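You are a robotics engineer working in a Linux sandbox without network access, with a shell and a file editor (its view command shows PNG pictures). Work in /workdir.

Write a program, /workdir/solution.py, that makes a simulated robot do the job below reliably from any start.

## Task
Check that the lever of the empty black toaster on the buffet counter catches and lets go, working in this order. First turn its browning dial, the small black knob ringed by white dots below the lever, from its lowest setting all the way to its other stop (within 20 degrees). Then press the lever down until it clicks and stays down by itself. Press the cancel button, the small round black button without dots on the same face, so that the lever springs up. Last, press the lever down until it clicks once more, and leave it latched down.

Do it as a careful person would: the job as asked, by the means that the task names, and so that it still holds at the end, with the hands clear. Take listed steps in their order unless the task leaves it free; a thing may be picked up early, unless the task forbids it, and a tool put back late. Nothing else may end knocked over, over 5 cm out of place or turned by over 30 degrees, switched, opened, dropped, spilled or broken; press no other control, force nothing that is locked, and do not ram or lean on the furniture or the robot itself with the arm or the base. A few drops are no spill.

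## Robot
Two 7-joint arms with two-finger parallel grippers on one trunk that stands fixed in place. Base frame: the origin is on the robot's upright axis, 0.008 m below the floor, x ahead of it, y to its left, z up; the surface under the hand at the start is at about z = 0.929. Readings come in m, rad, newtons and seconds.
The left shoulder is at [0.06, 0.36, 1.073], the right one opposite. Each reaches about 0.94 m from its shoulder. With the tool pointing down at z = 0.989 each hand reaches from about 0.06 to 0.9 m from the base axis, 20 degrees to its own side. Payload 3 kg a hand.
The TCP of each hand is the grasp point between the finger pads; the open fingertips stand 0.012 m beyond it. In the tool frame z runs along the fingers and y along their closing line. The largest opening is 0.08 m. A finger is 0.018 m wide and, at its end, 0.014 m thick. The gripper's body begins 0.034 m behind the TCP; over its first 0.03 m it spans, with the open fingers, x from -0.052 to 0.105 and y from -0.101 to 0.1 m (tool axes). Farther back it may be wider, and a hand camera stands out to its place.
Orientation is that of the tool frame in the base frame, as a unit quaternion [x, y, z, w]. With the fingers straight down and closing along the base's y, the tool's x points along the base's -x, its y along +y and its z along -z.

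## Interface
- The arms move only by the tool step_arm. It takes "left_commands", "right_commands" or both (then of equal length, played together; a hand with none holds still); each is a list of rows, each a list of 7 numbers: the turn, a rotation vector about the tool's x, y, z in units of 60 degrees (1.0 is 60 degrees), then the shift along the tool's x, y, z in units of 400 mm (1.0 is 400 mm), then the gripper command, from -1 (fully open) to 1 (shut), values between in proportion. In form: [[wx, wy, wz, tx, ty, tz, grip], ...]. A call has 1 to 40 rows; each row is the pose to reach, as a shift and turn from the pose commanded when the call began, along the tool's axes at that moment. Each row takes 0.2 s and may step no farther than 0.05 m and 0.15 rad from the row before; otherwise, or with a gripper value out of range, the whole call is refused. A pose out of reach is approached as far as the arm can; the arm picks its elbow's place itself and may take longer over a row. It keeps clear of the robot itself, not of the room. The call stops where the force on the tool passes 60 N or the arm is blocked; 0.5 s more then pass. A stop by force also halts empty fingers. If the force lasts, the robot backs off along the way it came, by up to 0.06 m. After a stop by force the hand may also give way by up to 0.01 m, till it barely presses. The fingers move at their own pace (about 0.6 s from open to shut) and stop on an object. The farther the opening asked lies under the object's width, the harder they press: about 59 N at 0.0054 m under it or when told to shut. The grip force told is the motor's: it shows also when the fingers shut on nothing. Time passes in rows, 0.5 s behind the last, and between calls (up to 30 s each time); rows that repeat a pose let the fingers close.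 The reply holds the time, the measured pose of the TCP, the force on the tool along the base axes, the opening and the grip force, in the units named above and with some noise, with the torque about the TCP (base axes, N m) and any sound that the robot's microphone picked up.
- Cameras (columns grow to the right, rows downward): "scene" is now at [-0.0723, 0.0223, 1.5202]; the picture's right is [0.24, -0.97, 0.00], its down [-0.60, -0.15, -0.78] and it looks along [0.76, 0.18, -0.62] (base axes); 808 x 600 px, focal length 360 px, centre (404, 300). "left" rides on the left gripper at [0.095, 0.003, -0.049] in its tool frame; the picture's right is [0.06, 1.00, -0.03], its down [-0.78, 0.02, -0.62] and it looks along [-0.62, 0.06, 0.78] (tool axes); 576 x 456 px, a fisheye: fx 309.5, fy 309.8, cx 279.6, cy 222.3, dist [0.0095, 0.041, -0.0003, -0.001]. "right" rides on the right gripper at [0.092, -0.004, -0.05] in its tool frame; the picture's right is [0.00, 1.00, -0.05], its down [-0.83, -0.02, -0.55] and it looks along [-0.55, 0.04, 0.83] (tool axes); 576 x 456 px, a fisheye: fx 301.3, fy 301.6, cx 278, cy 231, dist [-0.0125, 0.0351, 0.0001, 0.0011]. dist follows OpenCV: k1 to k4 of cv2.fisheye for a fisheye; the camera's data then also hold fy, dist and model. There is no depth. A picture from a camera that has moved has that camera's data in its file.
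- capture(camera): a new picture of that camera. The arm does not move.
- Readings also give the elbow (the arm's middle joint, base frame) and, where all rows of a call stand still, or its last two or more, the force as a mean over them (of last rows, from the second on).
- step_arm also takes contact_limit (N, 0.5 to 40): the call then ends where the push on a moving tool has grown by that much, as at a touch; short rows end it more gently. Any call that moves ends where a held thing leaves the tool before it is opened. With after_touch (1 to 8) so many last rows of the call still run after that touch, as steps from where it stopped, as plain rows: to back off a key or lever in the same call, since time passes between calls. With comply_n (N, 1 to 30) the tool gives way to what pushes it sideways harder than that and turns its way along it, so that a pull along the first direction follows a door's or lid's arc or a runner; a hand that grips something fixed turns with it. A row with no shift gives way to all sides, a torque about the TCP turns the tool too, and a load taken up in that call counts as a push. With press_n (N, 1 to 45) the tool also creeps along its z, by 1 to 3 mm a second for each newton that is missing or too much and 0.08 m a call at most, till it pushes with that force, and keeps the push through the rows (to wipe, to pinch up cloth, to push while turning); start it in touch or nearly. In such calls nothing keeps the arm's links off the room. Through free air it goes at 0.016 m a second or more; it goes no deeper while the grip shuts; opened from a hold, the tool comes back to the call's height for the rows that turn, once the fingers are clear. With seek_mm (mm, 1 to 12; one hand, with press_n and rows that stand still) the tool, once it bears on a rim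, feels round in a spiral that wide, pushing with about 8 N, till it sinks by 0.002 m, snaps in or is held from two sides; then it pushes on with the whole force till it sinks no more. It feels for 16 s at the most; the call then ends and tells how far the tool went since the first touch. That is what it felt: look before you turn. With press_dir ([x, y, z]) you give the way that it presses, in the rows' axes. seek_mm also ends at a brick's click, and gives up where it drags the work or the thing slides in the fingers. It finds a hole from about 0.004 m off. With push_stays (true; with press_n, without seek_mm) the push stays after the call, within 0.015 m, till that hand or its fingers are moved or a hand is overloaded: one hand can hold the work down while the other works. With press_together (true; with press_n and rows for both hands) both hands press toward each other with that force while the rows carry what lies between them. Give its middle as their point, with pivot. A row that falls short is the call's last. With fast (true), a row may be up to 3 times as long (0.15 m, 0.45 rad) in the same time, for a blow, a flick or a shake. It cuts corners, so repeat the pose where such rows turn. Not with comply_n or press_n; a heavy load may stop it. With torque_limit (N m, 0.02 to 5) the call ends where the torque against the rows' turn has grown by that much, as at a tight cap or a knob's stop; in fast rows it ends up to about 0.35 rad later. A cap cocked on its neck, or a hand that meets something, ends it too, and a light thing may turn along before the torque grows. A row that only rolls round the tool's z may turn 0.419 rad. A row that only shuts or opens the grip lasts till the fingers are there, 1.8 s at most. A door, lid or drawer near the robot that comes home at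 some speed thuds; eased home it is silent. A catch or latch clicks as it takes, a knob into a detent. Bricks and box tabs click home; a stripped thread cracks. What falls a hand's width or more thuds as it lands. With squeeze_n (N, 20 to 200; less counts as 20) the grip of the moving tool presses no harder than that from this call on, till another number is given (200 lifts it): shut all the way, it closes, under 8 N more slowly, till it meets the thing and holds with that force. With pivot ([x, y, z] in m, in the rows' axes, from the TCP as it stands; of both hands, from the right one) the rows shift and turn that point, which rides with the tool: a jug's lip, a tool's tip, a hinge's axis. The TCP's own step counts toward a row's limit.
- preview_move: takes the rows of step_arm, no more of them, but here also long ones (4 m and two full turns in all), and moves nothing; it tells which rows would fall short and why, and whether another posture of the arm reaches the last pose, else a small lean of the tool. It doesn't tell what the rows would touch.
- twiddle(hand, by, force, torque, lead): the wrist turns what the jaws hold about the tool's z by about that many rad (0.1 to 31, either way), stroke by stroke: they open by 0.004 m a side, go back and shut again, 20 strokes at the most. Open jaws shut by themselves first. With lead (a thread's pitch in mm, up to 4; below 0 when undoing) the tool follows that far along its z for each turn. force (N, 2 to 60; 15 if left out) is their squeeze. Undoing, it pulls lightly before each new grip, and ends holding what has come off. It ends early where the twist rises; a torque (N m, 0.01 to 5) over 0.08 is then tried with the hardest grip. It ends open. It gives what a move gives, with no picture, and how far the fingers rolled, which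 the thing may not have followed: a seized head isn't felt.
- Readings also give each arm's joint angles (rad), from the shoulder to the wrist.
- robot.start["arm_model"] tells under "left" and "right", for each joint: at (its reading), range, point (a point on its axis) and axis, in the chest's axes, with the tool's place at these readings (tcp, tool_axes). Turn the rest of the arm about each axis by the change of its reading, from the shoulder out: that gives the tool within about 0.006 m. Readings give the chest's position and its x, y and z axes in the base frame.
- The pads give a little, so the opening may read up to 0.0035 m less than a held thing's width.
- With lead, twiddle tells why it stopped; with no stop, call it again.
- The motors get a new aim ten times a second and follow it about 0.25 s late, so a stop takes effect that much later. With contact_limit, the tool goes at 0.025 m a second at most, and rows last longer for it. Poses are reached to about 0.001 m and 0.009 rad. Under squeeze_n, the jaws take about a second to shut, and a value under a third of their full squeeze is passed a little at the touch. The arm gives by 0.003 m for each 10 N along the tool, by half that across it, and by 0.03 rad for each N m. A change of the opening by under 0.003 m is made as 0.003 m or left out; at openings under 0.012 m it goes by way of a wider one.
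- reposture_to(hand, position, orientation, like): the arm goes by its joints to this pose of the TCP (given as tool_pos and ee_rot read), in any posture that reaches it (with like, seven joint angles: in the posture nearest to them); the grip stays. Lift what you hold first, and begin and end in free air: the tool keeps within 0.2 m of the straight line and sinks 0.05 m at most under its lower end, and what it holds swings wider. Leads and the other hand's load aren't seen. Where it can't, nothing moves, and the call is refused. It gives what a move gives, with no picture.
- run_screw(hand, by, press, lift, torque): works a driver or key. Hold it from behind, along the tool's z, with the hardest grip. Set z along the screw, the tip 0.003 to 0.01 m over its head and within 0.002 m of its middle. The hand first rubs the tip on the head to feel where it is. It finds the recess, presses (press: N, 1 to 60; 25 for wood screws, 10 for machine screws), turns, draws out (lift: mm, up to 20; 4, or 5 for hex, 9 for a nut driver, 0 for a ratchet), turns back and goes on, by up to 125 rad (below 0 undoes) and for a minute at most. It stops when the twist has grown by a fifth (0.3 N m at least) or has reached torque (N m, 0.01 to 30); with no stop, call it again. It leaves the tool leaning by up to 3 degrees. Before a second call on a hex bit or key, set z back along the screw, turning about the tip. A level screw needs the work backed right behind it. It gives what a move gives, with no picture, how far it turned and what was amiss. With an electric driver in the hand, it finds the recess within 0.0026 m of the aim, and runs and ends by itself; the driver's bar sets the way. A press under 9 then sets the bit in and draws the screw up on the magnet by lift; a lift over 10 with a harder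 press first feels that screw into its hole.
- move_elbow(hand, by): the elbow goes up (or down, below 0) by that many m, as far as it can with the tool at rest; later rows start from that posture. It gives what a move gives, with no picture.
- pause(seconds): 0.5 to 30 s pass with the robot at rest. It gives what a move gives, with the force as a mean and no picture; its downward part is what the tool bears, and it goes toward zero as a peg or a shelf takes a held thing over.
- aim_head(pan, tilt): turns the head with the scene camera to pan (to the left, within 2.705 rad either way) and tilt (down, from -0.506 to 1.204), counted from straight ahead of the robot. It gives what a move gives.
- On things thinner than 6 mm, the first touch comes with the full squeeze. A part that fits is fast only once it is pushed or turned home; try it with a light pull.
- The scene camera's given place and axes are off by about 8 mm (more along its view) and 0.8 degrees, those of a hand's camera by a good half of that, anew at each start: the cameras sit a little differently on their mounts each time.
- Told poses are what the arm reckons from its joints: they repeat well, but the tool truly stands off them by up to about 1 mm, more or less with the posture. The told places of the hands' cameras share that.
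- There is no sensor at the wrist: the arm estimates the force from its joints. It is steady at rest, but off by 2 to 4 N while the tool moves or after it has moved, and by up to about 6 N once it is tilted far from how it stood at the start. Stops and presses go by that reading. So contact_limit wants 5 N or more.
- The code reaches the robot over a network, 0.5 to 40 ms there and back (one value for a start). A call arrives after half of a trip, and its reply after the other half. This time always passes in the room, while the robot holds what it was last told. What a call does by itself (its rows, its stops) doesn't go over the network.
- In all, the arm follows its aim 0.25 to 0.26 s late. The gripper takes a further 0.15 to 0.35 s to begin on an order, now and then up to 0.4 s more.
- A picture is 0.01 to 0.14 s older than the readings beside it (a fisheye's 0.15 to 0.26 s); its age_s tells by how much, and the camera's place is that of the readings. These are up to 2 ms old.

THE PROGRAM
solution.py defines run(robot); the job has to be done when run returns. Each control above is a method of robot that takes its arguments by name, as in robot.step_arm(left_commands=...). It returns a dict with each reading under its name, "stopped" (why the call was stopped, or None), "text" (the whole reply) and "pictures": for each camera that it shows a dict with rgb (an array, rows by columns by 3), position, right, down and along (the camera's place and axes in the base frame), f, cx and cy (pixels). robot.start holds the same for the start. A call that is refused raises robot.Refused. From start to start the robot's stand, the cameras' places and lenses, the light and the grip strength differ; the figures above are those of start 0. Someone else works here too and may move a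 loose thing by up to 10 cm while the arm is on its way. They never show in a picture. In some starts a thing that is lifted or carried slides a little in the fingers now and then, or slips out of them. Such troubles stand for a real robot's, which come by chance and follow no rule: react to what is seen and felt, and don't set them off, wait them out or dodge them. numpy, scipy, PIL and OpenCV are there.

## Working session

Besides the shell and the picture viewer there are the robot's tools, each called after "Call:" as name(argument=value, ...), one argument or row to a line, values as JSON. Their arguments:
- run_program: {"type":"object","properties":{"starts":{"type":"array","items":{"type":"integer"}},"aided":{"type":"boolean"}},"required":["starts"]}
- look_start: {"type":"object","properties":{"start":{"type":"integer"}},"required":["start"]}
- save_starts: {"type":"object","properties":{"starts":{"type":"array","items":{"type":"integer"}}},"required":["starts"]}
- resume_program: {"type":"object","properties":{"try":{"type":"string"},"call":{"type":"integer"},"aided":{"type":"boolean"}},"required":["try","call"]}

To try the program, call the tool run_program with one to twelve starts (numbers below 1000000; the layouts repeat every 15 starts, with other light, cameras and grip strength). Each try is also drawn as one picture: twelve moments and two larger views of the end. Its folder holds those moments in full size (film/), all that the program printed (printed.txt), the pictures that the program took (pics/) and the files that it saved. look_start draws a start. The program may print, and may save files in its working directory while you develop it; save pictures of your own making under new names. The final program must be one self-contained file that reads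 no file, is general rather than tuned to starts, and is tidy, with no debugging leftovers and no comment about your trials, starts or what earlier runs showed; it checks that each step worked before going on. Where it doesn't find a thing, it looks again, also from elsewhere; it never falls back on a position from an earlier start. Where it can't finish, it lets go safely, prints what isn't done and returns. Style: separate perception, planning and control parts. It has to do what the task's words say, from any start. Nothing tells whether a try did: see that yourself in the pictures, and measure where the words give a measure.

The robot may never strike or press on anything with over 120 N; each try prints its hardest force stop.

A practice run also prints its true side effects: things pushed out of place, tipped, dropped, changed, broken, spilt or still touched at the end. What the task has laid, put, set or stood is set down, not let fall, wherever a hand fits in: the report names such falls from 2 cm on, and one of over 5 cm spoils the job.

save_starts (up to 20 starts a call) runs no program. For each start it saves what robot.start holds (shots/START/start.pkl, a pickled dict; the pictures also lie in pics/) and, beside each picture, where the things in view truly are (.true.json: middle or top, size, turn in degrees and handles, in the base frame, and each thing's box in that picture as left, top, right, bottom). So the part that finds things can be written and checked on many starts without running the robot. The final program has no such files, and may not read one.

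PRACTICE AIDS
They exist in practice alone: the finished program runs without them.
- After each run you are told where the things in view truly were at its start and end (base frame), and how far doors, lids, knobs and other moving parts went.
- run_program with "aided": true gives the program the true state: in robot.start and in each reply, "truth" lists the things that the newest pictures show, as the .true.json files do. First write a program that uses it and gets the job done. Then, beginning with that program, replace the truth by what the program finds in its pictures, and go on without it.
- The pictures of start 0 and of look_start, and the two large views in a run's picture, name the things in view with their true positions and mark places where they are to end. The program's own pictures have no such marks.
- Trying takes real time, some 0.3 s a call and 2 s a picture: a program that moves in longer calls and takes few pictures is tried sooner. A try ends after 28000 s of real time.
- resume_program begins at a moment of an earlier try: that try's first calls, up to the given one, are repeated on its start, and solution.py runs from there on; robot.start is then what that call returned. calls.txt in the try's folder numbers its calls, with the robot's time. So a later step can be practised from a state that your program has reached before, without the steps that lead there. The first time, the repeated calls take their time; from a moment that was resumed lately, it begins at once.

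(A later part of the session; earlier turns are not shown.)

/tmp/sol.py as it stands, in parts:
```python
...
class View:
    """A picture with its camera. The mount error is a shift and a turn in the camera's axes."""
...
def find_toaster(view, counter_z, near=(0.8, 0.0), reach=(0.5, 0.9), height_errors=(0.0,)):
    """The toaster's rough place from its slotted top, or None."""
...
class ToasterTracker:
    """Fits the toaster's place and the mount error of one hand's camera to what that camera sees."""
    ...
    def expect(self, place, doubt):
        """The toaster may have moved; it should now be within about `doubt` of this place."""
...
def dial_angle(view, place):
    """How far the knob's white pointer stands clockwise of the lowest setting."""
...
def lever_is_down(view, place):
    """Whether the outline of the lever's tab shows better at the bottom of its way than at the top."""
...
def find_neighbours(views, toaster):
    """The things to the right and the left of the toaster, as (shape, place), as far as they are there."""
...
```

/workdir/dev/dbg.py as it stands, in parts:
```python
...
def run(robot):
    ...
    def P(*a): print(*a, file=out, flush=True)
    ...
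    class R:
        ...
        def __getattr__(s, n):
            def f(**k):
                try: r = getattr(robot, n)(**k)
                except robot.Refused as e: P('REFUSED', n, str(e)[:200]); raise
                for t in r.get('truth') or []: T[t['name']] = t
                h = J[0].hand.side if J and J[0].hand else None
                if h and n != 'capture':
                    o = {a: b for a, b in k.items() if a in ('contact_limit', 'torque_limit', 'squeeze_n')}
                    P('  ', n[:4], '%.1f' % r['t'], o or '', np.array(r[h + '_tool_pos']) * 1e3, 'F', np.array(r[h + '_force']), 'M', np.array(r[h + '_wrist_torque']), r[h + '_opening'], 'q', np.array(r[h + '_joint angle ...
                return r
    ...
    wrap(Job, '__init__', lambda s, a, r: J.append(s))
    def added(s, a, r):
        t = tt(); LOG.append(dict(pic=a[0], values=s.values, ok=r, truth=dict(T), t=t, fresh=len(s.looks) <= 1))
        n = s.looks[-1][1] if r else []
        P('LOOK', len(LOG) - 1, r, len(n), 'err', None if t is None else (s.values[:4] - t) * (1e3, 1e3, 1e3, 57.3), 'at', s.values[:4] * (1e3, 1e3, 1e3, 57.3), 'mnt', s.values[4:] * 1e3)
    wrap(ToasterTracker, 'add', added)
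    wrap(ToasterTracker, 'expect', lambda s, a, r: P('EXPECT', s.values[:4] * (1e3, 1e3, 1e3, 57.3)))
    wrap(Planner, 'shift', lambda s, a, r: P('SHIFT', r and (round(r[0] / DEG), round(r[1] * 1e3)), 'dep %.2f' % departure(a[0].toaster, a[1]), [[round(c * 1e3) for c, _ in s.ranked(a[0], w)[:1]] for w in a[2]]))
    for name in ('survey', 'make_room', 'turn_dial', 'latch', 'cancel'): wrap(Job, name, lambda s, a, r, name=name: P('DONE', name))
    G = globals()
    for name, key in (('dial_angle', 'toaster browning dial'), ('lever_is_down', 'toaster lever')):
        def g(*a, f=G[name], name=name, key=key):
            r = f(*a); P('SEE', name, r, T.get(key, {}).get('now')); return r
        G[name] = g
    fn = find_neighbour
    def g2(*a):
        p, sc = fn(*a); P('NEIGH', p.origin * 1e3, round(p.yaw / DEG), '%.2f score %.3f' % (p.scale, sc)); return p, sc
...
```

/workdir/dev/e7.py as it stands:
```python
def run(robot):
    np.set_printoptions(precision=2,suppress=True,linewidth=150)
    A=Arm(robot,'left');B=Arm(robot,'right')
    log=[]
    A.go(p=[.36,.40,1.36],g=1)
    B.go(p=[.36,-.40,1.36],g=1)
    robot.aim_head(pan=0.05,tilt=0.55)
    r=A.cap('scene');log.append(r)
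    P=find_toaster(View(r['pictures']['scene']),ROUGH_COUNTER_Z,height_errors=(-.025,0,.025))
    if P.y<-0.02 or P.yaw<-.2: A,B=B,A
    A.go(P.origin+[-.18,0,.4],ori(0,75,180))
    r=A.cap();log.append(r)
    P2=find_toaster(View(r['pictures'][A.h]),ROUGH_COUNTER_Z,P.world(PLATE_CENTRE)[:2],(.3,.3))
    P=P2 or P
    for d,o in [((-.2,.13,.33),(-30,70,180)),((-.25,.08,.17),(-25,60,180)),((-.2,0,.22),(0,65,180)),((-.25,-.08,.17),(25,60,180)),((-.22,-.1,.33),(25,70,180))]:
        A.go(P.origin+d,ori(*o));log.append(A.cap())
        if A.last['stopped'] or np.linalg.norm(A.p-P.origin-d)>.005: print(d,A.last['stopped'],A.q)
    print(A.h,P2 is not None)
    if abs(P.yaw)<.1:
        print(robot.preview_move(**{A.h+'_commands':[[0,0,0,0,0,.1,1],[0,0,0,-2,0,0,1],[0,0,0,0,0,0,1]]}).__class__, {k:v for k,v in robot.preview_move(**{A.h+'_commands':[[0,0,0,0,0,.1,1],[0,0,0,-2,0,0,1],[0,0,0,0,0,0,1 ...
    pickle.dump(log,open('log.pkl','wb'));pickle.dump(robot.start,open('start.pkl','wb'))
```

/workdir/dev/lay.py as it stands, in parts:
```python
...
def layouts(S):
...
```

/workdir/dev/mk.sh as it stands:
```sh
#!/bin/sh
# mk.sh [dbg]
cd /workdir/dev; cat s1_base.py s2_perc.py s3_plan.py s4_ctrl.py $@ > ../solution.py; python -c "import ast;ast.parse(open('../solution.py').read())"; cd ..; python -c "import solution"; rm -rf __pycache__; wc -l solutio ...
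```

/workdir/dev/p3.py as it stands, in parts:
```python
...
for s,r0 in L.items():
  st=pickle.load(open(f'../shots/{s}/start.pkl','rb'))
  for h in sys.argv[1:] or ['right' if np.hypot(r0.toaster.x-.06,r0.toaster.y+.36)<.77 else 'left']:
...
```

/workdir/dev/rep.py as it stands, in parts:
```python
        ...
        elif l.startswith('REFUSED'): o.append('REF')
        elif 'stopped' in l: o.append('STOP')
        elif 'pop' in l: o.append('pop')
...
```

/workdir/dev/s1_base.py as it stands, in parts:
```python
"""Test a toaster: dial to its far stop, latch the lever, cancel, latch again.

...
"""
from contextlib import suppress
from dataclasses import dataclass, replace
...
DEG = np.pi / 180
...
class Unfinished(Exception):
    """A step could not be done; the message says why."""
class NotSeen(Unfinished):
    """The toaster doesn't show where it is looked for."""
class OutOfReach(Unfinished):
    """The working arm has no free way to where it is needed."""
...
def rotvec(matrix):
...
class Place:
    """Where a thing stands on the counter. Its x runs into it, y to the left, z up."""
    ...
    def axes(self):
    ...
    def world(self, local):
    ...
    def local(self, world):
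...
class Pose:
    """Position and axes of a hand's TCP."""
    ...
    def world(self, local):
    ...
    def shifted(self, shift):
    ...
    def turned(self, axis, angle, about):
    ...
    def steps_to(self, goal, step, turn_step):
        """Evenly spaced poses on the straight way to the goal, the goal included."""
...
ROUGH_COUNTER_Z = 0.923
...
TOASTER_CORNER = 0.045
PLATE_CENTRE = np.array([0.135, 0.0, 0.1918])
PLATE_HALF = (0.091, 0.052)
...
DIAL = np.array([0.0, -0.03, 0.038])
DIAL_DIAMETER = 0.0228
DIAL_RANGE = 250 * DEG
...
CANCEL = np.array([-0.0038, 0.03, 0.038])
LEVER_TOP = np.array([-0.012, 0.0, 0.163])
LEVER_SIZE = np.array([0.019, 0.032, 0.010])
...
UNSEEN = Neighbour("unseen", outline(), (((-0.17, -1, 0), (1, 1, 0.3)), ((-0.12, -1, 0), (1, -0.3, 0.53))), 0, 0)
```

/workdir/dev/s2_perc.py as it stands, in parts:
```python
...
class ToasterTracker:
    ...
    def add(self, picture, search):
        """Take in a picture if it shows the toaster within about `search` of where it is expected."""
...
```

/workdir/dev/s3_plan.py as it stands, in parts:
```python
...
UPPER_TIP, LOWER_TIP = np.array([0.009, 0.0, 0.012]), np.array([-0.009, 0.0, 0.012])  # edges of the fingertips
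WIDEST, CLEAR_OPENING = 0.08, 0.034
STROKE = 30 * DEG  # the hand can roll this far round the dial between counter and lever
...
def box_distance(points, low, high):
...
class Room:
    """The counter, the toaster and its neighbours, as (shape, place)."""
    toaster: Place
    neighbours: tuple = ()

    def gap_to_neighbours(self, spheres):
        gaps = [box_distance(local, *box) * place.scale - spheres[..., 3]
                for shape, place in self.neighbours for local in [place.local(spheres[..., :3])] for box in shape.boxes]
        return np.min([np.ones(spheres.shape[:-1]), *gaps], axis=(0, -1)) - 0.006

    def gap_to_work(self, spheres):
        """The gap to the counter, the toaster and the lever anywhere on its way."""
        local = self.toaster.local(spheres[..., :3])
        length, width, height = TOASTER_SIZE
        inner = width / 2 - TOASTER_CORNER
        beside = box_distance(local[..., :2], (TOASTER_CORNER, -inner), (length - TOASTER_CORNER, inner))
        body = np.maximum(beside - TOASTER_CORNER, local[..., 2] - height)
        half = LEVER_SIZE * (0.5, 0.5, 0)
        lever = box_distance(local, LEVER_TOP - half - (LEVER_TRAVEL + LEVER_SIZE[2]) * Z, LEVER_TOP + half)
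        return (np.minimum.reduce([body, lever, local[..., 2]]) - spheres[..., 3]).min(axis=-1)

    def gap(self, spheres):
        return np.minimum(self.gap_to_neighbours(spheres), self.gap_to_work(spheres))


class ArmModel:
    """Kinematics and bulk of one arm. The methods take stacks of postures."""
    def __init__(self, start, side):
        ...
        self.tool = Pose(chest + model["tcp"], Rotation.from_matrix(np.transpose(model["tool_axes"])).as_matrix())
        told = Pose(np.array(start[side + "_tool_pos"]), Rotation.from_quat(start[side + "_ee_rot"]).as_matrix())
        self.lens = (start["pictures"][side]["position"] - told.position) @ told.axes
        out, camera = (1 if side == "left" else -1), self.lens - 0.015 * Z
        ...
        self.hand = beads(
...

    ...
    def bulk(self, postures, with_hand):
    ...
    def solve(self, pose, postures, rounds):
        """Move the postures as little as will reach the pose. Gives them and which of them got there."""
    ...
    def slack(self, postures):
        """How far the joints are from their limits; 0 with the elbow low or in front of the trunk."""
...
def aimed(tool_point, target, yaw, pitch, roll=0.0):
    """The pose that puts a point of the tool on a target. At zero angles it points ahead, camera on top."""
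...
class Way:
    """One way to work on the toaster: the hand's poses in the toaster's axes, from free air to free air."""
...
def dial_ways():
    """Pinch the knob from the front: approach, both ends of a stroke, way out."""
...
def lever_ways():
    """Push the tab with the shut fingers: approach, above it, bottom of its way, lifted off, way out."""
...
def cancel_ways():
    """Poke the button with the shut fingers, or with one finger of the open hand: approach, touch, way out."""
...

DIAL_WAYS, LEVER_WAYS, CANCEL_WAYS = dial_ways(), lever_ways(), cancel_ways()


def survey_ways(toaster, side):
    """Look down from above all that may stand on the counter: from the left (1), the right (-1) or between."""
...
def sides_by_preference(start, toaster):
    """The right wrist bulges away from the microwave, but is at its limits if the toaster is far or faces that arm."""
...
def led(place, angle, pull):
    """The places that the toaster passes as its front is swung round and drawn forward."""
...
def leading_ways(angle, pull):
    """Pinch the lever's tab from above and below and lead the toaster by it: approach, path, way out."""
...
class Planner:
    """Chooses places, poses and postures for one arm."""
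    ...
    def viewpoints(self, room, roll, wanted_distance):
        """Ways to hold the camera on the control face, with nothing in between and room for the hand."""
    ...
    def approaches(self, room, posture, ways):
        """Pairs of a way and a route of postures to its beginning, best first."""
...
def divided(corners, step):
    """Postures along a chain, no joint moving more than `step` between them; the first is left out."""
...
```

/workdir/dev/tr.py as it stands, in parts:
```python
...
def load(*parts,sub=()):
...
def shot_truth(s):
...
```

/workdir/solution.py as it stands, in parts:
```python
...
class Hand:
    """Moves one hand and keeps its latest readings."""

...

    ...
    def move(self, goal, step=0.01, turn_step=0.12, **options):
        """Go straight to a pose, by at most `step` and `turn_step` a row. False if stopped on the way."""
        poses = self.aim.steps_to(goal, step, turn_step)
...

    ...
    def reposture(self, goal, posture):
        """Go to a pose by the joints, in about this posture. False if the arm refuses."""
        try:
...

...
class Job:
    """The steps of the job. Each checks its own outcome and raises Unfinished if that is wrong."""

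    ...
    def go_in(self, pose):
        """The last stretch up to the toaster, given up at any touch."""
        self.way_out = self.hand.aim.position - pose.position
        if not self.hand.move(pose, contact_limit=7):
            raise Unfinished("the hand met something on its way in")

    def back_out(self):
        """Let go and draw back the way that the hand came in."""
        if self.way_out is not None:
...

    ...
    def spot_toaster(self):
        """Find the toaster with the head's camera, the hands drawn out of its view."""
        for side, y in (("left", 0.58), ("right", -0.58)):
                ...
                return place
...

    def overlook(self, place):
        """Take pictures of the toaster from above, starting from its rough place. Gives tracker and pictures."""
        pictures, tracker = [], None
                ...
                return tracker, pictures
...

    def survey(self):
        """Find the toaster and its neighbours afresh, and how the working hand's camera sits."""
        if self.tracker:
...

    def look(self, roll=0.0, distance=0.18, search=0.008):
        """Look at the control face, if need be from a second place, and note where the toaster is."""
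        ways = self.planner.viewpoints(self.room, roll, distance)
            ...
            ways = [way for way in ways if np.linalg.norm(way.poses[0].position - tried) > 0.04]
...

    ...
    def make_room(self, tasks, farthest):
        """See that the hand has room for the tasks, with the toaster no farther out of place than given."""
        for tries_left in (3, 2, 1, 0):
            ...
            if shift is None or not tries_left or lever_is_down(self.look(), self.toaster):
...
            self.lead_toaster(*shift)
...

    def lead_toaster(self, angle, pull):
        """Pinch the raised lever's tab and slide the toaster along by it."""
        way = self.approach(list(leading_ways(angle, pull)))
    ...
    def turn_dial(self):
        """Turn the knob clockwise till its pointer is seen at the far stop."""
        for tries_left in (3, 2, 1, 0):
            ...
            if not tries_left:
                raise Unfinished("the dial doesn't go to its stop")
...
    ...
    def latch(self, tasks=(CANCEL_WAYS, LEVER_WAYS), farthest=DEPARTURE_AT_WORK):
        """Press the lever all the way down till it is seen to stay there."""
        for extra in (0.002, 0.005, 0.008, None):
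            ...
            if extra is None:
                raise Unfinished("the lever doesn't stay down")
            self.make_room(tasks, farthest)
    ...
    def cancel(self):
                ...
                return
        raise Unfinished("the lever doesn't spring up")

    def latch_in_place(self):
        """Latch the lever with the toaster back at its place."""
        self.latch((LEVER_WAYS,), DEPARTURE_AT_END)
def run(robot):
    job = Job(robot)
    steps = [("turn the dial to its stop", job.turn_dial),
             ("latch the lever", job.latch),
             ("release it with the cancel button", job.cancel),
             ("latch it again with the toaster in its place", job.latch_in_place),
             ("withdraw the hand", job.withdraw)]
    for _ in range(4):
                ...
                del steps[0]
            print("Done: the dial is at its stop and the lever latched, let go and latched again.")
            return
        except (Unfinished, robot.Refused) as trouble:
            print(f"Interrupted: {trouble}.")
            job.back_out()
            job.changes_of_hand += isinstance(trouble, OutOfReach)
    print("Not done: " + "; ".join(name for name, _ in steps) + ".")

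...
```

```bash
cd /workdir; python - <<'E'
def rep(a,b):
    global s
    assert s.count(a)==1,a
    s=s.replace(a,b)
p='dev/s1_base.py'; s=open(p).read()
rep('''PLATE_CENTRE = ''','''FRONT_RIM = np.array([0.038, 0.0, 0.19])
PLATE_CENTRE = ''')
open(p,'w').write(s)
p='dev/s3_plan.py'; s=open(p).read()
rep('''    """The counter, the toaster and its neighbours, as (shape, place)."""
    toaster: Place
    neighbours: tuple = ()
''','''    """What the arm has to keep clear of."""
    toaster: Place
    neighbours: tuple = ()  # as (shape, place)
    other_arm: tuple = ()  # as spheres
''')
rep('''for box in shape.boxes]
''','''for box in shape.boxes]
        gaps += [np.linalg.norm(spheres[..., :3] - other[:3], axis=-1) - spheres[..., 3] - other[3]
                 for other in self.other_arm]
''')
rep('''DIAL_WAYS, LEVER_WAYS, CANCEL_WAYS = dial_ways(), lever_ways(), cancel_ways()
''','''def steadying_ways():
    """Bear on the toaster's top, ahead of the slots, with the shut fingers: above it, on it."""
    attitudes = [*product((35, 55, 75), [0]), (75, 180)]
    ways = []
    for skew, (pitch, roll) in product(range(-90, 91, 30), attitudes):
        touch = aimed(UPPER_TIP if roll else LOWER_TIP, FRONT_RIM, skew * DEG, pitch * DEG, roll * DEG)
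        ways.append(Way((touch.shifted(0.04 * Z), touch)))
    return ways


DIAL_WAYS, LEVER_WAYS, CANCEL_WAYS, STEADYING_WAYS = dial_ways(), lever_ways(), cancel_ways(), steadying_ways()
''')
open(p,'w').write(s)
E
cat > dev/s4_ctrl.py <<'E'


# =============================================================================
# Control
# =============================================================================

WRIST_PLAY = 2.5 * DEG  # by this much the knob falls short of each stroke
DEPARTURE_AT_WORK, DEPARTURE_AT_END = 2.8, 0.8  # how far the toaster may be out of place
LIGHT_SQUEEZE, STEADYING_FORCE = 20, 25  # newtons


class Hand:
    """Moves one hand and keeps its latest readings."""

    def __init__(self, robot, side):
        self.robot, self.side, self.reading = robot, side, robot.pause(seconds=0.5)
        self.arm = ArmModel(robot.start, side)
        self.planner = Planner(self.arm)
        self.aim, self.asked_opening = self.pose, self.opening
        self.trail = []  # the poses and postures that its routes came through

    @property
    def pose(self):
        return Pose(np.array(self.reading[self.side + "_tool_pos"]),
                    Rotation.from_quat(self.reading[self.side + "_ee_rot"]).as_matrix())

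    @property
    def posture(self):
        return np.array(self.reading[self.side + "_joint angles"])

    @property
    def opening(self):
        return self.reading[self.side + "_opening"]

    @property
    def heard(self):
        return str(self.reading.get("heard", ""))

    def picture(self):
        self.reading = self.robot.pause(seconds=0.5)  # pictures lag behind the readings
        return self.robot.capture(camera=self.side)["pictures"][self.side]

    def move(self, goal, step=0.01, turn_step=0.12, **options):
        """Go straight to a pose, by at most `step` and `turn_step` a row. False if stopped on the way."""
        poses = self.aim.steps_to(goal, step, turn_step)
        return all(self._step(poses[first:first + 40], **options) for first in range(0, len(poses), 40))

    def grip(self, opening, squeeze=LIGHT_SQUEEZE):
        if opening != self.asked_opening:
            self.asked_opening = opening
            self._step([self.aim], squeeze_n=squeeze)

    def bear_down(self, force):
        """Push down on what the fingers touch, till the hand is next moved."""
        self._step([self.aim] * 10, press_n=force, press_dir=(-Z @ self.aim.axes).tolist(), push_stays=True)

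    def approach(self, room, ways):
        """Go to the beginning of the best of these ways, and give that way."""
        for passed_over in (0, 1, 4, 9):
            way, route = next(islice(self.planner.approaches(room, self.posture, ways), passed_over, None), (None, None))
            if way is None:
                break
            for goal, posture in zip([*map(self.arm.pose, route[:-1]), room.toaster.pose(way.poses[0])], route):
                origin = self.pose, self.posture
                if not self._reposture(goal, posture):
                    break
                self.trail.append(origin)
            else:
                self.grip(way.opening)
                return way
        raise OutOfReach(f"the {self.side} arm finds no free way to the toaster")

    def retrace(self):
        while self.trail:
            self._reposture(*self.trail.pop())

    def _step(self, poses, **options):
        grip = np.clip(1 - 2 * self.asked_opening / WIDEST, -1, 1)
        rows = np.array([[*rotvec(self.aim.axes.T @ pose.axes) / (60 * DEG),
                          *(pose.position - self.aim.position) @ self.aim.axes / 0.4, grip] for pose in poses])
        return self._note(self.robot.step_arm(**{self.side + "_commands": rows.tolist()}, **options), poses[-1])

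    def _reposture(self, goal, posture):
        """Go to a pose by the joints, in about this posture. False if the arm refuses."""
        try:
            reading = self.robot.reposture_to(hand=self.side, position=goal.position.tolist(), like=posture.tolist(),
                                              orientation=Rotation.from_matrix(goal.axes).as_quat().tolist())
        except self.robot.Refused:
            return False
        if not self._note(reading, goal):
            raise Unfinished(f"the {self.side} arm was stopped on its way")
        return True

    def _note(self, reading, goal):
        self.reading = reading
        self.aim = self.pose if reading["stopped"] else goal
        return not reading["stopped"]


class Job:
    """The steps of the job. Each checks its own outcome and raises Unfinished if that is wrong."""

    def __init__(self, robot):
        self.robot = robot
        self.hand = self.tracker = None
        self.neighbours = ()
        self.changes_of_hand = 0
        self.squeeze = LIGHT_SQUEEZE  # grows when something slips
        self.home = None  # where the toaster stood before the robot moved it
        self.way_out = None  # the shift that takes the hand back to free air

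    @property
    def toaster(self):
        return self.tracker.place

    @property
    def room(self):
        return Room(self.toaster, self.neighbours)

    # ---- getting about ----

    def approach(self, ways):
        """Bring the working hand to the best of these ways. Gives its poses in the base frame."""
        return [self.toaster.pose(pose) for pose in self.hand.approach(self.room, ways).poses]

    def go_in(self, pose):
        """The last stretch up to the toaster, given up at any touch."""
        self.way_out = self.hand.aim.position - pose.position
        if not self.hand.move(pose, contact_limit=7):
            raise Unfinished("the hand met something on its way in")

    def back_out(self):
        """Let go and draw back the way that the hand came in."""
        if self.way_out is not None:
            if self.hand.opening > self.hand.asked_opening + 0.003:
                self.hand.grip(CLEAR_OPENING)
            self.hand.move(self.hand.aim.shifted(self.way_out))
            self.tracker.expect(self.toaster, 0.003)
            self.way_out = None

    def withdraw(self):
        self.approach(self.hand.planner.viewpoints(self.room, 0.0, 0.33))

    # ---- looking ----

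    def spot_toaster(self):
        """Find the toaster with the head's camera, the hands drawn out of its view."""
        for side, y in (("left", 0.58), ("right", -0.58)):
            hand = Hand(self.robot, side)
            hand.move(Pose(np.array([0.3, y, 1.37]), hand.aim.axes), step=0.04)
        for pan, tilt in ((0.05, 0.55), (0.35, 0.45), (-0.3, 0.45), (0.8, 0.55), (-0.8, 0.55)):
            self.robot.aim_head(pan=pan, tilt=tilt)
            view = View(self.robot.capture(camera="scene")["pictures"]["scene"])
            place = find_toaster(view, ROUGH_COUNTER_Z, height_errors=(-0.025, 0, 0.025))
            if place:
                return place
        raise NotSeen("the toaster is nowhere to be seen")

    def overlook(self, place):
        """Take pictures of the toaster from above, starting from its rough place. Gives tracker and pictures."""
        pictures, tracker = [], None
        for side in (0, 1, -1) * 2:
            self.hand.approach(Room(place, ((UNSEEN, replace(place, yaw=0.0)),)), survey_ways(place, side))
            picture = self.hand.picture()
            if tracker is None:
                found = find_toaster(View(picture), place.z, place.world(PLATE_CENTRE)[:2], (0.3, 0.3))
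                tracker = found and ToasterTracker(found)
            if tracker and tracker.add(picture, 0.012):
                pictures, place = [*pictures, picture], tracker.place
            else:
                pictures, tracker = [], None
            if len(pictures) == 3:
                return tracker, pictures
        raise NotSeen("the hand's camera doesn't find the toaster")

    def survey(self):
        """Find the toaster and its neighbours afresh, and how the working hand's camera sits."""
        if self.tracker:
            self.approach(survey_ways(self.toaster, 0))
            self.tracker = None
        place = self.spot_toaster()
        self.hand = Hand(self.robot, sides_by_preference(self.robot.start, place)[self.changes_of_hand % 2])
        self.tracker, pictures = self.overlook(place)
        self.neighbours = find_neighbours([*map(self.tracker.view, pictures)], self.toaster)
        pictures.append(self.look(distance=0.28, search=0.012).picture)
        for roll in (-55 * DEG, 55 * DEG):
            with suppress(NotSeen, OutOfReach):  # these views only refine the mount
                pictures.append(self.look(roll, search=0.012).picture)
        pictures.append(self.look(search=0.012).picture)
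        self.neighbours = find_neighbours([*map(self.tracker.view, pictures)], self.toaster)

    def look(self, roll=0.0, distance=0.18, search=0.008):
        """Look at the control face, if need be from a second place, and note where the toaster is."""
        ways = self.hand.planner.viewpoints(self.room, roll, distance)
        for _ in range(2):
            tried = self.hand.approach(self.room, ways).poses[0].position
            picture = self.hand.picture()
            if self.tracker.add(picture, search):
                return self.tracker.view(picture)
            self.tracker.expect(self.toaster, search)
            ways = [way for way in ways if np.linalg.norm(way.poses[0].position - tried) > 0.04]
        raise NotSeen("the toaster is not where it was")

    def sees_lever_down(self):
        return lever_is_down(self.look(), self.toaster)

    # ---- making room ----

    def make_room(self, tasks, farthest):
        """See that the hand has room for the tasks, with the toaster no farther out of place than given."""
        for tries_left in (3, 2, 1, 0):
            shift = self.hand.planner.shift(self.room, self.home or self.toaster, tasks, farthest)
            if shift is not None and not any(shift):
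                return
            if shift is None or not tries_left or self.sees_lever_down():
                raise OutOfReach("the toaster can't be placed so that the hand has room")
            self.lead_toaster(*shift)
            self.look(distance=0.28, search=0.012)

    def lead_toaster(self, angle, pull):
        """Pinch the raised lever's tab and slide the toaster along by it."""
        _, grasp, *path, _ = self.approach(list(leading_ways(angle, pull)))
        self.home = self.home or self.toaster
        self.go_in(grasp)
        self.hand.grip(0, self.squeeze)
        for pose, place in zip(path, led(self.toaster, angle, pull)[1:]):
            if abs(self.hand.opening - LEVER_SIZE[2]) > 0.006 or not self.hand.move(pose, contact_limit=30):
                self.squeeze += 15
                raise Unfinished("the toaster doesn't follow the fingers")
            self.tracker.expect(place, 0.005)
        self.back_out()

    # ---- the dial ----

    def turn_dial(self):
        """Turn the knob clockwise till its pointer is seen at the far stop."""
        for squeeze in (LIGHT_SQUEEZE, 30, 45, None):
            missing = DIAL_RANGE - dial_angle(self.look(), self.toaster)
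            if missing < 8 * DEG:
                return
            if squeeze is None:
                raise Unfinished("the dial doesn't go to its stop")
            self.make_room((DIAL_WAYS, CANCEL_WAYS, LEVER_WAYS), DEPARTURE_AT_WORK)
            self.twist_knob(missing + 6 * DEG, squeeze)

    def twist_knob(self, angle, squeeze):
        """Turn the knob by an angle in short strokes. At its stop the pinch slips or the torque ends it."""
        _, first, _, _ = self.approach(DIAL_WAYS)
        strokes = int(np.ceil(angle / (STROKE - WRIST_PLAY)))
        last = first.turned(self.toaster.axes[:, 0], angle / strokes + WRIST_PLAY, self.toaster.world(DIAL))
        self.go_in(first)
        for _ in range(strokes):
            self.hand.grip(CLEAR_OPENING)
            self.hand.move(first)
            self.hand.grip(0, squeeze)
            holds = abs(self.hand.opening - DIAL_DIAMETER) < 0.005
            if not (holds and self.hand.move(last, turn_step=0.05, torque_limit=0.6)):
                break
        self.back_out()

    # ---- the lever ----

    def latch(self, tasks=(CANCEL_WAYS, LEVER_WAYS), farthest=DEPARTURE_AT_WORK):
        """Press the lever all the way down till it is seen to stay there."""
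        for extra in (0.002, 0.005, 0.008, None):
            if self.sees_lever_down():
                return
            if extra is None:
                raise Unfinished("the lever doesn't stay down")
            self.make_room(tasks, farthest)
            _, above, bottom, lifted, _ = self.approach(LEVER_WAYS)
            self.go_in(above)
            got_down = self.hand.move(bottom.shifted(-extra * Z), contact_limit=40)
            self.hand.move(lifted if got_down else above)
            self.back_out()

    def latch_in_place(self):
        """Latch the lever with the toaster back at its place."""
        self.latch((LEVER_WAYS,), DEPARTURE_AT_END)

    # ---- the cancel button ----

    def cancel(self):
        """Press the button till the lever is seen to be up. A stiff button pushes an unheld toaster away."""
        for press, depth in ((self.press_button, 0.008), (self.press_button_steadied, 0.016),
                             (self.tap_button, 0.007), (self.tap_button, 0.012)):
            self.latch()
            _, touch, _ = self.approach(CANCEL_WAYS)
            self.home = self.home or self.toaster
            with suppress(OutOfReach):
                press(touch, depth)
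            if not self.sees_lever_down():
                return
        raise Unfinished("the lever doesn't spring up")

    def press_button(self, touch, deepest):
        """Push on bit by bit, till one bit after the lever pops."""
        inward = self.toaster.axes[:, 0]
        self.go_in(touch.shifted(-0.003 * inward))
        for depth in np.arange(0.002, deepest + 0.001, 0.002):
            popped = "pop" in self.hand.heard
            if not self.hand.move(touch.shifted(depth * inward)) or popped:
                break
        self.leave_button(touch)

    def press_button_steadied(self, touch, deepest):
        """Press the button while the other hand holds the toaster down."""
        helper = Hand(self.robot, "left" if self.hand.side == "right" else "right")
        room = replace(self.room, other_arm=tuple(self.hand.arm.bulk(self.hand.posture[None], True)[0]))
        with ExitStack() as afterwards:
            afterwards.callback(helper.retrace)
            above, on = map(self.toaster.pose, helper.approach(room, STEADYING_WAYS).poses)
            afterwards.callback(helper.move, above)
            if helper.move(on.shifted(-0.01 * Z), contact_limit=7) or helper.pose.position[2] > on.position[2] + 0.01:
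                raise Unfinished("the other hand doesn't come to rest on the toaster")
            helper.bear_down(STEADYING_FORCE)
            self.press_button(touch, deepest)

    def tap_button(self, touch, depth):
        """Press the button so briskly that the toaster's own mass holds against it."""
        inward = self.toaster.axes[:, 0]
        self.go_in(touch.shifted(-0.003 * inward))
        self.hand.move(touch.shifted((depth - 0.045) * inward))
        self.hand.move(touch.shifted(depth * inward), step=0.05)
        self.leave_button(touch)

    def leave_button(self, touch):
        """Note how far the finger has pushed the toaster along, and draw back."""
        pushed = (self.hand.pose.position - touch.position) @ self.toaster.axes[:, 0] - CANCEL_TRAVEL / 2
        x, y, _ = self.toaster.world(max(pushed, 0) * X)
        self.tracker.expect(replace(self.toaster, x=x, y=y), 0)
        self.back_out()


def run(robot):
    job = Job(robot)
    steps = [("turn the dial to its stop", job.turn_dial),
             ("latch the lever", job.latch),
             ("release it with the cancel button", job.cancel),
             ("latch it again with the toaster in its place", job.latch_in_place),
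             ("withdraw the hand", job.withdraw)]
    for _ in range(6):
        try:
            job.survey()
            while steps:
                steps[0][1]()
                del steps[0]
            print("Done: the dial is at its stop and the lever latched, let go and latched again.")
            return
        except (Unfinished, robot.Refused) as trouble:
            print(f"Interrupted: {trouble}.")
            job.back_out()
            job.changes_of_hand += isinstance(trouble, OutOfReach)
    print("Not done: " + "; ".join(name for name, _ in steps) + ".")
E
sed -i 's/^LEVER_TOP = /CANCEL_TRAVEL = 0.002\nLEVER_TOP = /' dev/s1_base.py
python - <<'E'
p='/workdir/dev/dbg.py'; s=open(p).read()
s=s.replace("h = J[0].hand.side if J and J[0].hand else None","h = k.get('hand') or ('left' if 'left_commands' in k else 'right' if 'right_commands' in k else J[0].hand.side if J and J[0].hand else None)")
s=s.replace("P('  ', n[:4],","P('  ', n[:4], h[0],").replace("'squeeze_n')","'squeeze_n', 'press_n')")
s=s.replace("'latch', 'cancel')","'latch', 'cancel', 'press_button_steadied', 'tap_button')")
open(p,'w').write(s)
p='/workdir/dev/rep.py'; s=open(p).read()
s=s.replace("        elif 'stopped' in l","        elif l.startswith('DONE press'): o.append('HELD')\n        elif l.startswith('DONE tap'): o.append('TAP')\n        elif 'stopped' in l")
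open(p,'w').write(s)
E
dev/mk.sh dbg.py; grep -m3 -B1 -A1 'paus' runs/014_start8/o.txt | cut -c1-200; cat dev/lay.py; python -c "
import json;T=json.load(open('shots/0/pics/000_scene.true.json'));T=T if isinstance(T,list) else list(T.values())[0]
for t in T:
  if 'bin' in t['name'] or 'rack' in t['name'] or 'stand' in t['name']: print({k:v for k,v in t.items() if k!='box'})"
```

```text
1243 solution.py
   step 22.8 {'squeeze_n': 20} [ 456.2  -36.8 1322.9] F [-0.8  0.1 -0.3] M [ 0.05 -0.13  0.  ] 0.0 q [ 0.44 -0.27  0.27  1.78 -0.13  1.38  0.72]  
   paus 23.8  [ 456.3  -36.9 1322.9] F [-0.9  0.1 -0.3] M [ 0.05 -0.13  0.  ] 0.0 q [ 0.44 -0.27  0.27  1.78 -0.13  1.38  0.72]  
LOOK 0 True 44 err [ 3.31 -1.51 -0.8  -0.54] at [655.19 -36.63 924.2   15.15] mnt [-0.01 -0.12  0.35  4.11 -2.04 -2.27]
   repo 25.9  [ 455.    84.  1264.2] F [-1.3  1.1 -0.1] M [-0.12 -0.2  -0.04] 0.0 q [ 0.51  0.1   0.47  1.49 -0.36  1.54  1.49]  
   paus 26.9  [ 455.1   83.9 1264. ] F [-1.4  1.4  0.4] M [-0.15 -0.18 -0.05] 0.0 q [ 0.51  0.1   0.47  1.49 -0.36  1.54  1.49]  
LOOK 1 True 34 err [ 0.25 -2.01 -0.78 -0.37] at [652.14 -37.13 924.22  15.33] mnt [-0.05 -1.03 -1.57  6.19 -3.05 -4.64]
--
   repo 30.4  [ 451.7 -156.9 1264.8] F [-0.7  0.5 -0.5] M [ 0.   -0.13 -0.06] 0.0 q [ 0.68 -0.56 -0.16  2.21 -0.1   1.17  0.06]  
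   paus 31.4  [ 452.  -156.8 1264.8] F [-0.6  0.6 -0.7] M [ 0.   -0.13 -0.05] 0.0 q [ 0.68 -0.56 -0.16  2.21 -0.1   1.17  0.06]  
LOOK 2 True 41 err [ 0.32  0.63  0.07 -0.28] at [652.2  -34.49 925.07  15.41] mnt [ 1.27 -1.42 -1.85  4.65  0.1  -6.62]
from tr import *
def layouts(S):
    F=pickle.load(open('/workdir/dev/fits.pkl','rb'));out={}
    for s in range(15):
        T=shot_truth(s);
        if s in F:
            log=pickle.load(open(f'/workdir/runs/009_start{s}/log.pkl','rb'))
            for r in log:
                for t in r['truth']: T.setdefault(t['name'],t)
        t=toaster_truth(T)
        if s in F: m,k=[S.Place(f[0],f[1],t[2],f[3],f[4]) for f in F[s][1:]]
        else:
            md=T['microwave door'];v=np.array(md['centre'][:2])-md['pivot'][:2];m=S.Place(*md['pivot'][:2],t[2],np.arctan2(v[1],v[0])+np.pi/2-.08)
            rk=T.get('wire tea rack',T.get('tea caddy'));k=S.Place(*rk['centre'][:2],t[2],np.radians(rk['yaw']+90),1.05) if rk else S.Place(t[0],t[1]+.28,t[2],0)
        out[s]=S.Room(S.Place(*t),((S.MICROWAVE,m),(S.RACK,k)))
    return outTraceback (most recent call last):
  File "<string>", line 3, in <module>
    for t in T:
             ^
TypeError: 'float' object is not iterable
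```

```bash
cd /workdir; sed -i 's/^from contextlib import suppress/from contextlib import ExitStack, suppress/' dev/s1_base.py; dev/mk.sh dbg.py; cd dev; cat > p6.py <<'E'
from lay import *
import time,sys
np.set_printoptions(precision=1,suppress=True,linewidth=160)
S=load('s1_base.py','s2_perc.py','s3_plan.py');L=layouts(S);D=S.DEG
for n,t in shot_truth(9).items():
    if any(w in n for w in ('bin','rack','bundle','dispenser')) and 'size' in t: print(n,t['centre'],t['size'],t.get('yaw'))
for s,r0 in L.items():
    st=pickle.load(open(f'../shots/{s}/start.pkl','rb'));T=shot_truth(s)
    h,o=S.sides_by_preference(st,r0.toaster)
    arm=S.ArmModel(st,h);P=S.Planner(arm);q=np.array(st[h+'_joint angles']);r=r0
    q=arm.solve(S.aimed(np.zeros(3),r.toaster.origin+(-.2,0,.35),0,70*D,np.pi),q[None],30)[0][0]
    sh=P.shift(r,r0.toaster,(S.DIAL_WAYS,S.CANCEL_WAYS,S.LEVER_WAYS),2.8);r=S.replace(r,toaster=S.led(r.toaster,*sh)[-1])
    w,rt=next(P.approaches(r,q,S.CANCEL_WAYS));q=rt[-1]
    a2=S.ArmModel(st,o);P2=S.Planner(a2);q2=np.array(st[o+'_joint angles']);p=a2.pose(q2)
    for x in p.steps_to(S.Pose(np.array([.3,.58 if o=='left' else -.58,1.37]),p.axes),.04,1): q2=a2.solve(x,q2[None],8)[0][0]
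    r2=S.replace(r,other_arm=tuple(arm.bulk(q[None],True)[0]));t0=time.time()
    w2,rt=next(P2.approaches(r2,q2,S.STEADYING_WAYS),(None,None))
    if not w2: print(s,h,'NONE','%.0fs'%(time.time()-t0));continue
    i=S.STEADYING_WAYS.index(w2);B=a2.bulk(np.array(S.divided([q2,*rt],.05)),True)
    near=[]
    for n,t in T.items():
        if 'size' in t and 'centre' in t and 'yaw' in t and n!='toaster':
            pl=S.Place(*t['centre'],np.radians(t['yaw']));hs=np.array(t['size'])/2
            near.append(((S.box_distance(pl.local(B[...,:3]),-hs,hs)-B[...,3]).min(),n))
    print(s,h,round(sh[0]/D),round(sh[1]*1e3),'skew',-90+30*(i//4),['35','55','75','75r'][i%4],len(rt),rt[-1],'gap %.3f slack %.2f'%(r2.gap_to_neighbours(B).min(),a2.slack(rt[-1][None])[0]),'%.3f %s'%min(near),'%.0fs'%(time.time()-t0))
E
python p6.py
```

```text
1243 solution.py
napkin dispenser [0.77, -0.456, 1.306] [0.202, 0.152, 0.165] -85.0
wrapped napkin bundle [0.77, -0.456, 1.41] [0.121, 0.096, 0.042] -85.0
butter bin [0.752, 0.577, 1.189] [0.154, 0.269, 0.119] 5.0
wire bin rack [0.689, 0.571, 1.029] [0.25, 0.387, 0.2] -85.0
0 left NONE 1s
1 right 0 0 skew 60 75 2 [ 0.5  0.5  0.1  1.2 -0.3  1.5 -1.3] gap 0.030 slack 1.08 0.099 breakfast plate 0s
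2 right -12 10 skew -60 75r 1 [ 0.3  0.2  0.   1.6  0.1  1.1 -0.6] gap 0.045 slack 1.40 0.103 breakfast plate 0s
3 right -6 10 skew -60 75r 1 [ 0.4  0.1  0.   1.7  0.1  1.  -0.4] gap 0.044 slack 1.30 0.039 wire tea rack 1s
4 right -2 10 skew -60 75r 2 [ 0.3  0.4  0.1  1.4  0.1  1.2 -0.6] gap 0.035 slack 1.27 0.038 wire tea rack 0s
5 left -26 50 skew 30 35 6 [ 0.7  0.7  0.2  1.2 -0.5  0.3 -2.8] gap 0.016 slack 0.89 0.117 napkin dispenser 1s
6 right -2 10 skew -60 75r 2 [ 0.4  0.3  0.   1.5  0.1  1.1 -0.5] gap 0.044 slack 1.42 0.071 wire tea rack 0s
7 right 0 0 skew -60 75r 2 [ 0.4  0.4  0.1  1.4  0.1  1.2 -0.6] gap 0.061 slack 1.26 0.071 wire tea rack 0s
8 right -10 10 skew -60 75r 2 [ 0.4  0.3  0.1  1.4  0.1  1.1 -0.5] gap 0.028 slack 1.33 0.041 wire tea rack 0s
9 right 8 10 skew -30 75r 1 [ 0.3  0.2  0.2  1.6  0.   1.1 -0.3] gap 0.061 slack 1.45 0.107 butter bin 0s
10 left -6 120 skew -60 75r 5 [ 0.5  0.2  0.1  1.6 -0.3  1.3  1.3] gap 0.038 slack 0.77 0.076 breakfast plate 0s
11 right -8 20 skew -60 75r 2 [ 0.5  0.3  0.   1.4  0.1  1.1 -0.5] gap 0.032 slack 1.33 0.086 breakfast plate 0s
12 left -14 10 skew -60 55 3 [ 0.6  0.5  0.2  1.3 -0.7  1.5 -1.4] gap 0.021 slack 1.17 0.120 wrapped napkin bundle 1s
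13 left 38 10 skew -90 75 4 [ 0.6  0.6 -0.   1.  -0.2  1.8 -0.8] gap 0.024 slack 0.87 0.041 breakfast plate 1s
14 left 30 20 skew -60 75 4 [ 0.6  0.5  0.   1.2 -0.3  1.6 -1.2] gap 0.033 slack 1.09 0.077 breakfast plate 1s
```

```bash
cd /workdir; cat > dev/force.py <<'E'

_pb = Job.press_button
Job.press_button = lambda s, t, d: None if d == 0.008 else _pb(s, t, d)
E
dev/mk.sh dbg.py force.py
```

```text
1246 solution.py
```

Call:
run_program(
  starts=[8,15,20,28],
  aided=true,
)

```text
start 8: the program ran to its end; ended at 275 s after 162 calls; force stops 0; side effects: none; picture: runs/019_start8/film.png
truly, at the start (base frame, m): toaster browning dial middle [0.654, -0.066, 0.963], turned to 0.0 degrees (shut 0.0, open 250.0); toaster lever middle [0.751, -0.007, 1.051], slid to -0.0 (shut 0.0, open 0.076); toaster cancel button middle [0.641, -0.007, 0.963], slid to -0.0 (shut 0.0, open 0.002); tea caddy middle [0.683, 0.214, 0.987], turned -86.0 degrees; wire tea rack middle [0.683, 0.214, 1.04], turned -86.0 degrees; microwave door middle [0.588, -0.356, 1.078], turned to 0.0 degrees (shut 0.0, open 100.0); tea sachet middle [0.641, 0.244, 0.94], turned -86.0 degrees; tea sachet middle [0.644, 0.177, 0.94], turned -87.0 degrees; breakfast plate middle [0.797, -0.278, 1.247], turned -56.0 degrees; breakfast plate middle [0.798, -0.279, 1.241], turned -62.0 degrees; breakfast plate middle [0.797, -0.279, 1.234], turned -60.0 degrees; breakfast plate middle [0.797, -0.279, 1.228], turned -56.0 degrees; butter bin middle [0.833, 0.517, 1.185], turned -2.0 degrees; tea sachet middle [0.722, 0.25, 0.94], turned -86.0 degrees; tea sachet middle [0.726, 0.183, 0.94], turned -87.0 degrees; jam portion middle [0.604, 0.444, 0.953], turned -2.0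 degrees
truly, at the end (base frame, m): toaster browning dial middle [0.632, -0.022, 0.963], turned to 250.0 degrees (shut 0.0, open 250.0); toaster lever middle [0.738, 0.018, 0.976], slid to 0.0754 (shut 0.0, open 0.076); toaster cancel button middle [0.63, 0.038, 0.963], slid to -0.0 (shut 0.0, open 0.002); tea sachet middle [0.644, 0.177, 0.94], turned -87.0 degrees; microwave door middle [0.588, -0.356, 1.078], turned to 0.0 degrees (shut 0.0, open 100.0); toaster middle [0.769, 0.022, 1.02], turned -84.0 degrees; tea caddy middle [0.683, 0.214, 0.987], turned -86.0 degrees; wire tea rack middle [0.683, 0.214, 1.04], turned -86.0 degrees; tea sachet middle [0.641, 0.244, 0.94], turned -86.0 degrees; tea sachet middle [0.726, 0.183, 0.94], turned -87.0 degrees; stirrer drawer middle [0.608, 0.107, 0.762], slid to 0.0 (shut 0.0, open 0.38)
truly, parts that move: toaster browning dial turns from 0 (shut) to 250 (open) degrees: 0 at the start, 0 to 250 on the way, 250 at the end; toaster lever slides from 0 (shut) to 76 (open) mm: -0 at the start, -0 to 75.4 on the way, 75.4 at the end; toaster cancel button slides from 0 (shut) to 2 (open) mm: -0 at the start, -0 to 1.1 on the way, -0 at the end; microwave door turns from 0 (shut) to 100 (open) degrees: 0 at the start, 0 to 0 on the way, 0 at the end; microwave time dial turns from 0 (shut) to 330 (open) degrees: 0 at the start, 0 to 0 on the way, 0 at the end; microwave turntable turns from 0 (shut) to 90 (open) degrees: 0 at the start, 0 to 0 on the way, 0 at the end; stirrer drawer slides from 0 (shut) to 380 (open) mm: 0 at the start, 0 to 0 on the way, 0 at the end
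Done: the dial is at its stop and the lever latched, let go and latched again.

start 15: the program ran to its end; ended at 596 s after 329 calls; force stops 0; side effects: toaster was pushed out of place; picture: runs/019_start15/film.png
truly, at the start (base frame, m): toaster browning dial middle [0.813, 0.307, 0.966], turned to 0.0 degrees (shut 0.0, open 250.0); toaster lever middle [0.903, 0.376, 1.055], slid to -0.0 (shut 0.0, open 0.076)
truly, at the end (base frame, m): toaster browning dial middle [0.736, 0.334, 0.966], turned to 250.0 degrees (shut 0.0, open 250.0); toaster lever middle [0.849, 0.331, 1.055], slid to -0.0 (shut 0.0, open 0.076); toaster cancel button middle [0.757, 0.39, 0.966], slid to -0.0 (shut 0.0, open 0.002)
truly, parts that move: toaster browning dial turns from 0 (shut) to 250 (open) degrees: 0 at the start, 0 to 250 on the way, 250 at the end; toaster lever slides from 0 (shut) to 76 (open) mm: -0 at the start, -0 to 75.4 on the way, -0 at the end; microwave door turns from 0 (shut) to 100 (open) degrees: 0 at the start, 0 to 0 on the way, 0 at the end; stirrer drawer slides from 0 (shut) to 380 (open) mm: 0 at the start, 0 to 0 on the way, 0 at the end; microwave turntable turns from 0 (shut) to 90 (open) degrees: 0 at the start, 0 to 0 on the way, 0 at the end; toaster cancel button slides from 0 (shut) to 2 (open) mm: -0 at the start, -0 to 1.9 on the way, -0 at the end
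Interrupted: the toaster is not where it was.
Interrupted: the toaster doesn't follow the fingers.
Interrupted: the toaster can't be placed so that the hand has room.
Interrupted: the right arm finds no free way to the toaster.
Interrupted: the toaster can't be placed so that the hand has room.
Interrupted: the right arm finds no free way to the toaster.
Not done: latch it again with the toaster in its place; withdraw the hand.

start 20: the program ran to its end; ended at 739 s after 389 calls; force stops 0; side effects: toaster was pushed out of place; picture: runs/019_start20/film.png
truly, at the start (base frame, m): toaster browning dial middle [0.728, 0.171, 0.966], turned to 0.0 degrees (shut 0.0, open 250.0); toaster lever middle [0.793, 0.264, 1.054], slid to -0.0 (shut 0.0, open 0.076); microwave door middle [0.616, -0.083, 1.081], turned to 0.0 degrees (shut 0.0, open 100.0); dispenser napkin middle [0.759, -0.236, 1.317], its own corners [[0.704, -0.162, 1.317], [0.702, -0.301, 1.318], [0.81, -0.308, 1.318], [0.812, -0.169, 1.319]], 100% lying open; napkin dispenser middle [0.759, -0.233, 1.307], turned -89.0 degrees; dispenser napkin middle [0.763, -0.236, 1.316], its own corners [[0.708, -0.162, 1.316], [0.706, -0.301, 1.316], [0.814, -0.308, 1.318], [0.816, -0.169, 1.316]], 100% lying open; wrapped napkin refill middle [0.759, -0.233, 1.277], turned -89.0 degrees; tea caddy middle [0.674, 0.5, 0.988], turned -65.0 degrees; wire tea rack middle [0.674, 0.5, 1.044], turned -65.0 degrees; tea sachet middle [0.623, 0.514, 0.943], turned -65.0 degrees; tea sachet middle [0.652, 0.451, 0.943], turned -66.0 degrees; microwave time dial middle [0.593, -0.333, 1.087], turned to 0.0 degrees (shut 0.0, open 330.0)
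truly, at the end (base frame, m): toaster browning dial middle [0.611, 0.193, 0.966], turned to 250.0 degrees (shut 0.0, open 250.0); toaster lever middle [0.715, 0.241, 1.054], slid to -0.0 (shut 0.0, open 0.076); toaster cancel button middle [0.605, 0.253, 0.966], slid to -0.0 (shut 0.0, open 0.002); toaster middle [0.745, 0.246, 1.023], turned -81.0 degrees; microwave door middle [0.616, -0.083, 1.081], turned to 0.0 degrees (shut 0.0, open 100.0); stirrer drawer middle [0.619, 0.381, 0.764], slid to 0.0 (shut 0.0, open 0.38); tea caddy middle [0.674, 0.5, 0.988], turned -65.0 degrees; wire tea rack middle [0.674, 0.5, 1.044], turned -65.0 degrees; tea sachet middle [0.726, 0.485, 0.943], turned -66.0 degrees; microwave turntable middle [0.797, -0.09, 0.976], turned to 0.0 degrees (shut 0.0, open 90.0); breakfast plate middle [0.839, 0.016, 1.23], turned -142.0 degrees; breakfast plate middle [0.838, 0.016, 1.237], turned -145.0 degrees; breakfast plate middle [0.839, 0.016, 1.244], turned -147.0 degrees; breakfast plate middle [0.839, 0.017, 1.25], turned -141.0 degrees
truly, parts that move: toaster browning dial turns from 0 (shut) to 250 (open) degrees: 0 at the start, 0 to 250 on the way, 250 at the end; toaster lever slides from 0 (shut) to 76 (open) mm: -0 at the start, -0 to 75.4 on the way, -0 at the end; microwave door turns from 0 (shut) to 100 (open) degrees: 0 at the start, 0 to 0 on the way, 0 at the end; microwave time dial turns from 0 (shut) to 330 (open) degrees: 0 at the start, 0 to 0 on the way, 0 at the end; toaster cancel button slides from 0 (shut) to 2 (open) mm: -0 at the start, -0 to 2 on the way, -0 at the end; microwave turntable turns from 0 (shut) to 90 (open) degrees: 0 at the start, 0 to 0 on the way, 0 at the end; stirrer drawer slides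 from 0 (shut) to 380 (open) mm: 0 at the start, 0 to 0 on the way, 0 at the end; microwave stop button slides from 0 (shut) to 2 (open) mm: -0 at the start, -0 to -0 on the way, -0 at the end
Interrupted: the toaster is not where it was.
Interrupted: the toaster can't be placed so that the hand has room.
Interrupted: the toaster can't be placed so that the hand has room.
Interrupted: the toaster can't be placed so that the hand has room.
Interrupted: the toaster can't be placed so that the hand has room.
Interrupted: the toaster can't be placed so that the hand has room.
Not done: latch it again with the toaster in its place; withdraw the hand.

start 28: the program ran to its end; ended at 340 s after 197 calls; force stops 0; side effects: none; picture: runs/019_start28/film.png
truly, at the start (base frame, m): toaster browning dial middle [0.66, 0.141, 0.954], turned to 0.0 degrees (shut 0.0, open 250.0); toaster lever middle [0.755, 0.08, 1.042], slid to -0.0 (shut 0.0, open 0.076); butter bin middle [0.77, 0.57, 1.161], turned 4.0 degrees; breakfast plate middle [0.762, -0.217, 1.239], turned -100.0 degrees; breakfast plate middle [0.763, -0.218, 1.232], turned -106.0 degrees; breakfast plate middle [0.762, -0.218, 1.226], turned -104.0 degrees; breakfast plate middle [0.762, -0.218, 1.219], turned -101.0 degrees; wire bin rack middle [0.71, 0.565, 1.011], turned -86.0 degrees; jam bin middle [0.586, 0.556, 0.985], turned 4.0 degrees; jam portion middle [0.563, 0.484, 0.942], turned 4.0 degrees; jam portion middle [0.619, 0.489, 0.942], turned 6.0 degrees; tea caddy middle [0.688, 0.311, 0.976], turned -85.0 degrees; microwave door middle [0.617, -0.323, 1.07], turned to 0.0 degrees (shut 0.0, open 100.0); wire tea rack middle [0.688, 0.311, 1.026], turned -85.0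 degrees; jam portion middle [0.56, 0.531, 0.942], turned 3.0 degrees; tea sachet middle [0.644, 0.342, 0.93], turned -86.0 degrees
truly, at the end (base frame, m): toaster browning dial middle [0.625, 0.099, 0.954], turned to 249.9 degrees (shut 0.0, open 250.0); toaster lever middle [0.732, 0.06, 0.967], slid to 0.0754 (shut 0.0, open 0.076); toaster cancel button middle [0.663, 0.146, 0.954], slid to -0.0 (shut 0.0, open 0.002); tea caddy middle [0.688, 0.311, 0.976], turned -85.0 degrees; wire tea rack middle [0.688, 0.311, 1.026], turned -85.0 degrees; toaster middle [0.757, 0.042, 1.011], turned -125.0 degrees; tea sachet middle [0.728, 0.349, 0.93], turned -86.0 degrees; jam bin middle [0.586, 0.556, 0.985], turned 4.0 degrees; microwave time dial middle [0.61, -0.574, 1.075], turned to 0.0 degrees (shut 0.0, open 330.0); stirrer drawer middle [0.591, 0.14, 0.753], slid to 0.0 (shut 0.0, open 0.38); wire bin rack middle [0.71, 0.565, 1.011], turned -86.0 degrees
truly, parts that move: toaster browning dial turns from 0 (shut) to 250 (open) degrees: 0 at the start, 0 to 250 on the way, 249.9 at the end; toaster lever slides from 0 (shut) to 76 (open) mm: -0 at the start, -0 to 75.4 on the way, 75.4 at the end; microwave door turns from 0 (shut) to 100 (open) degrees: 0 at the start, 0 to 0 on the way, 0 at the end; microwave time dial turns from 0 (shut) to 330 (open) degrees: 0 at the start, 0 to 0 on the way, 0 at the end; stirrer drawer slides from 0 (shut) to 380 (open) mm: 0 at the start, 0 to 0 on the way, 0 at the end; toaster cancel button slides from 0 (shut) to 2 (open) mm: -0 at the start, -0 to 1.6 on the way, -0 at the end; microwave turntable turns from 0 (shut) to 90 (open) degrees: 0 at the start, 0 to 0 on the way, 0 at the end
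Done: the dial is at its stop and the lever latched, let go and latched again.
```

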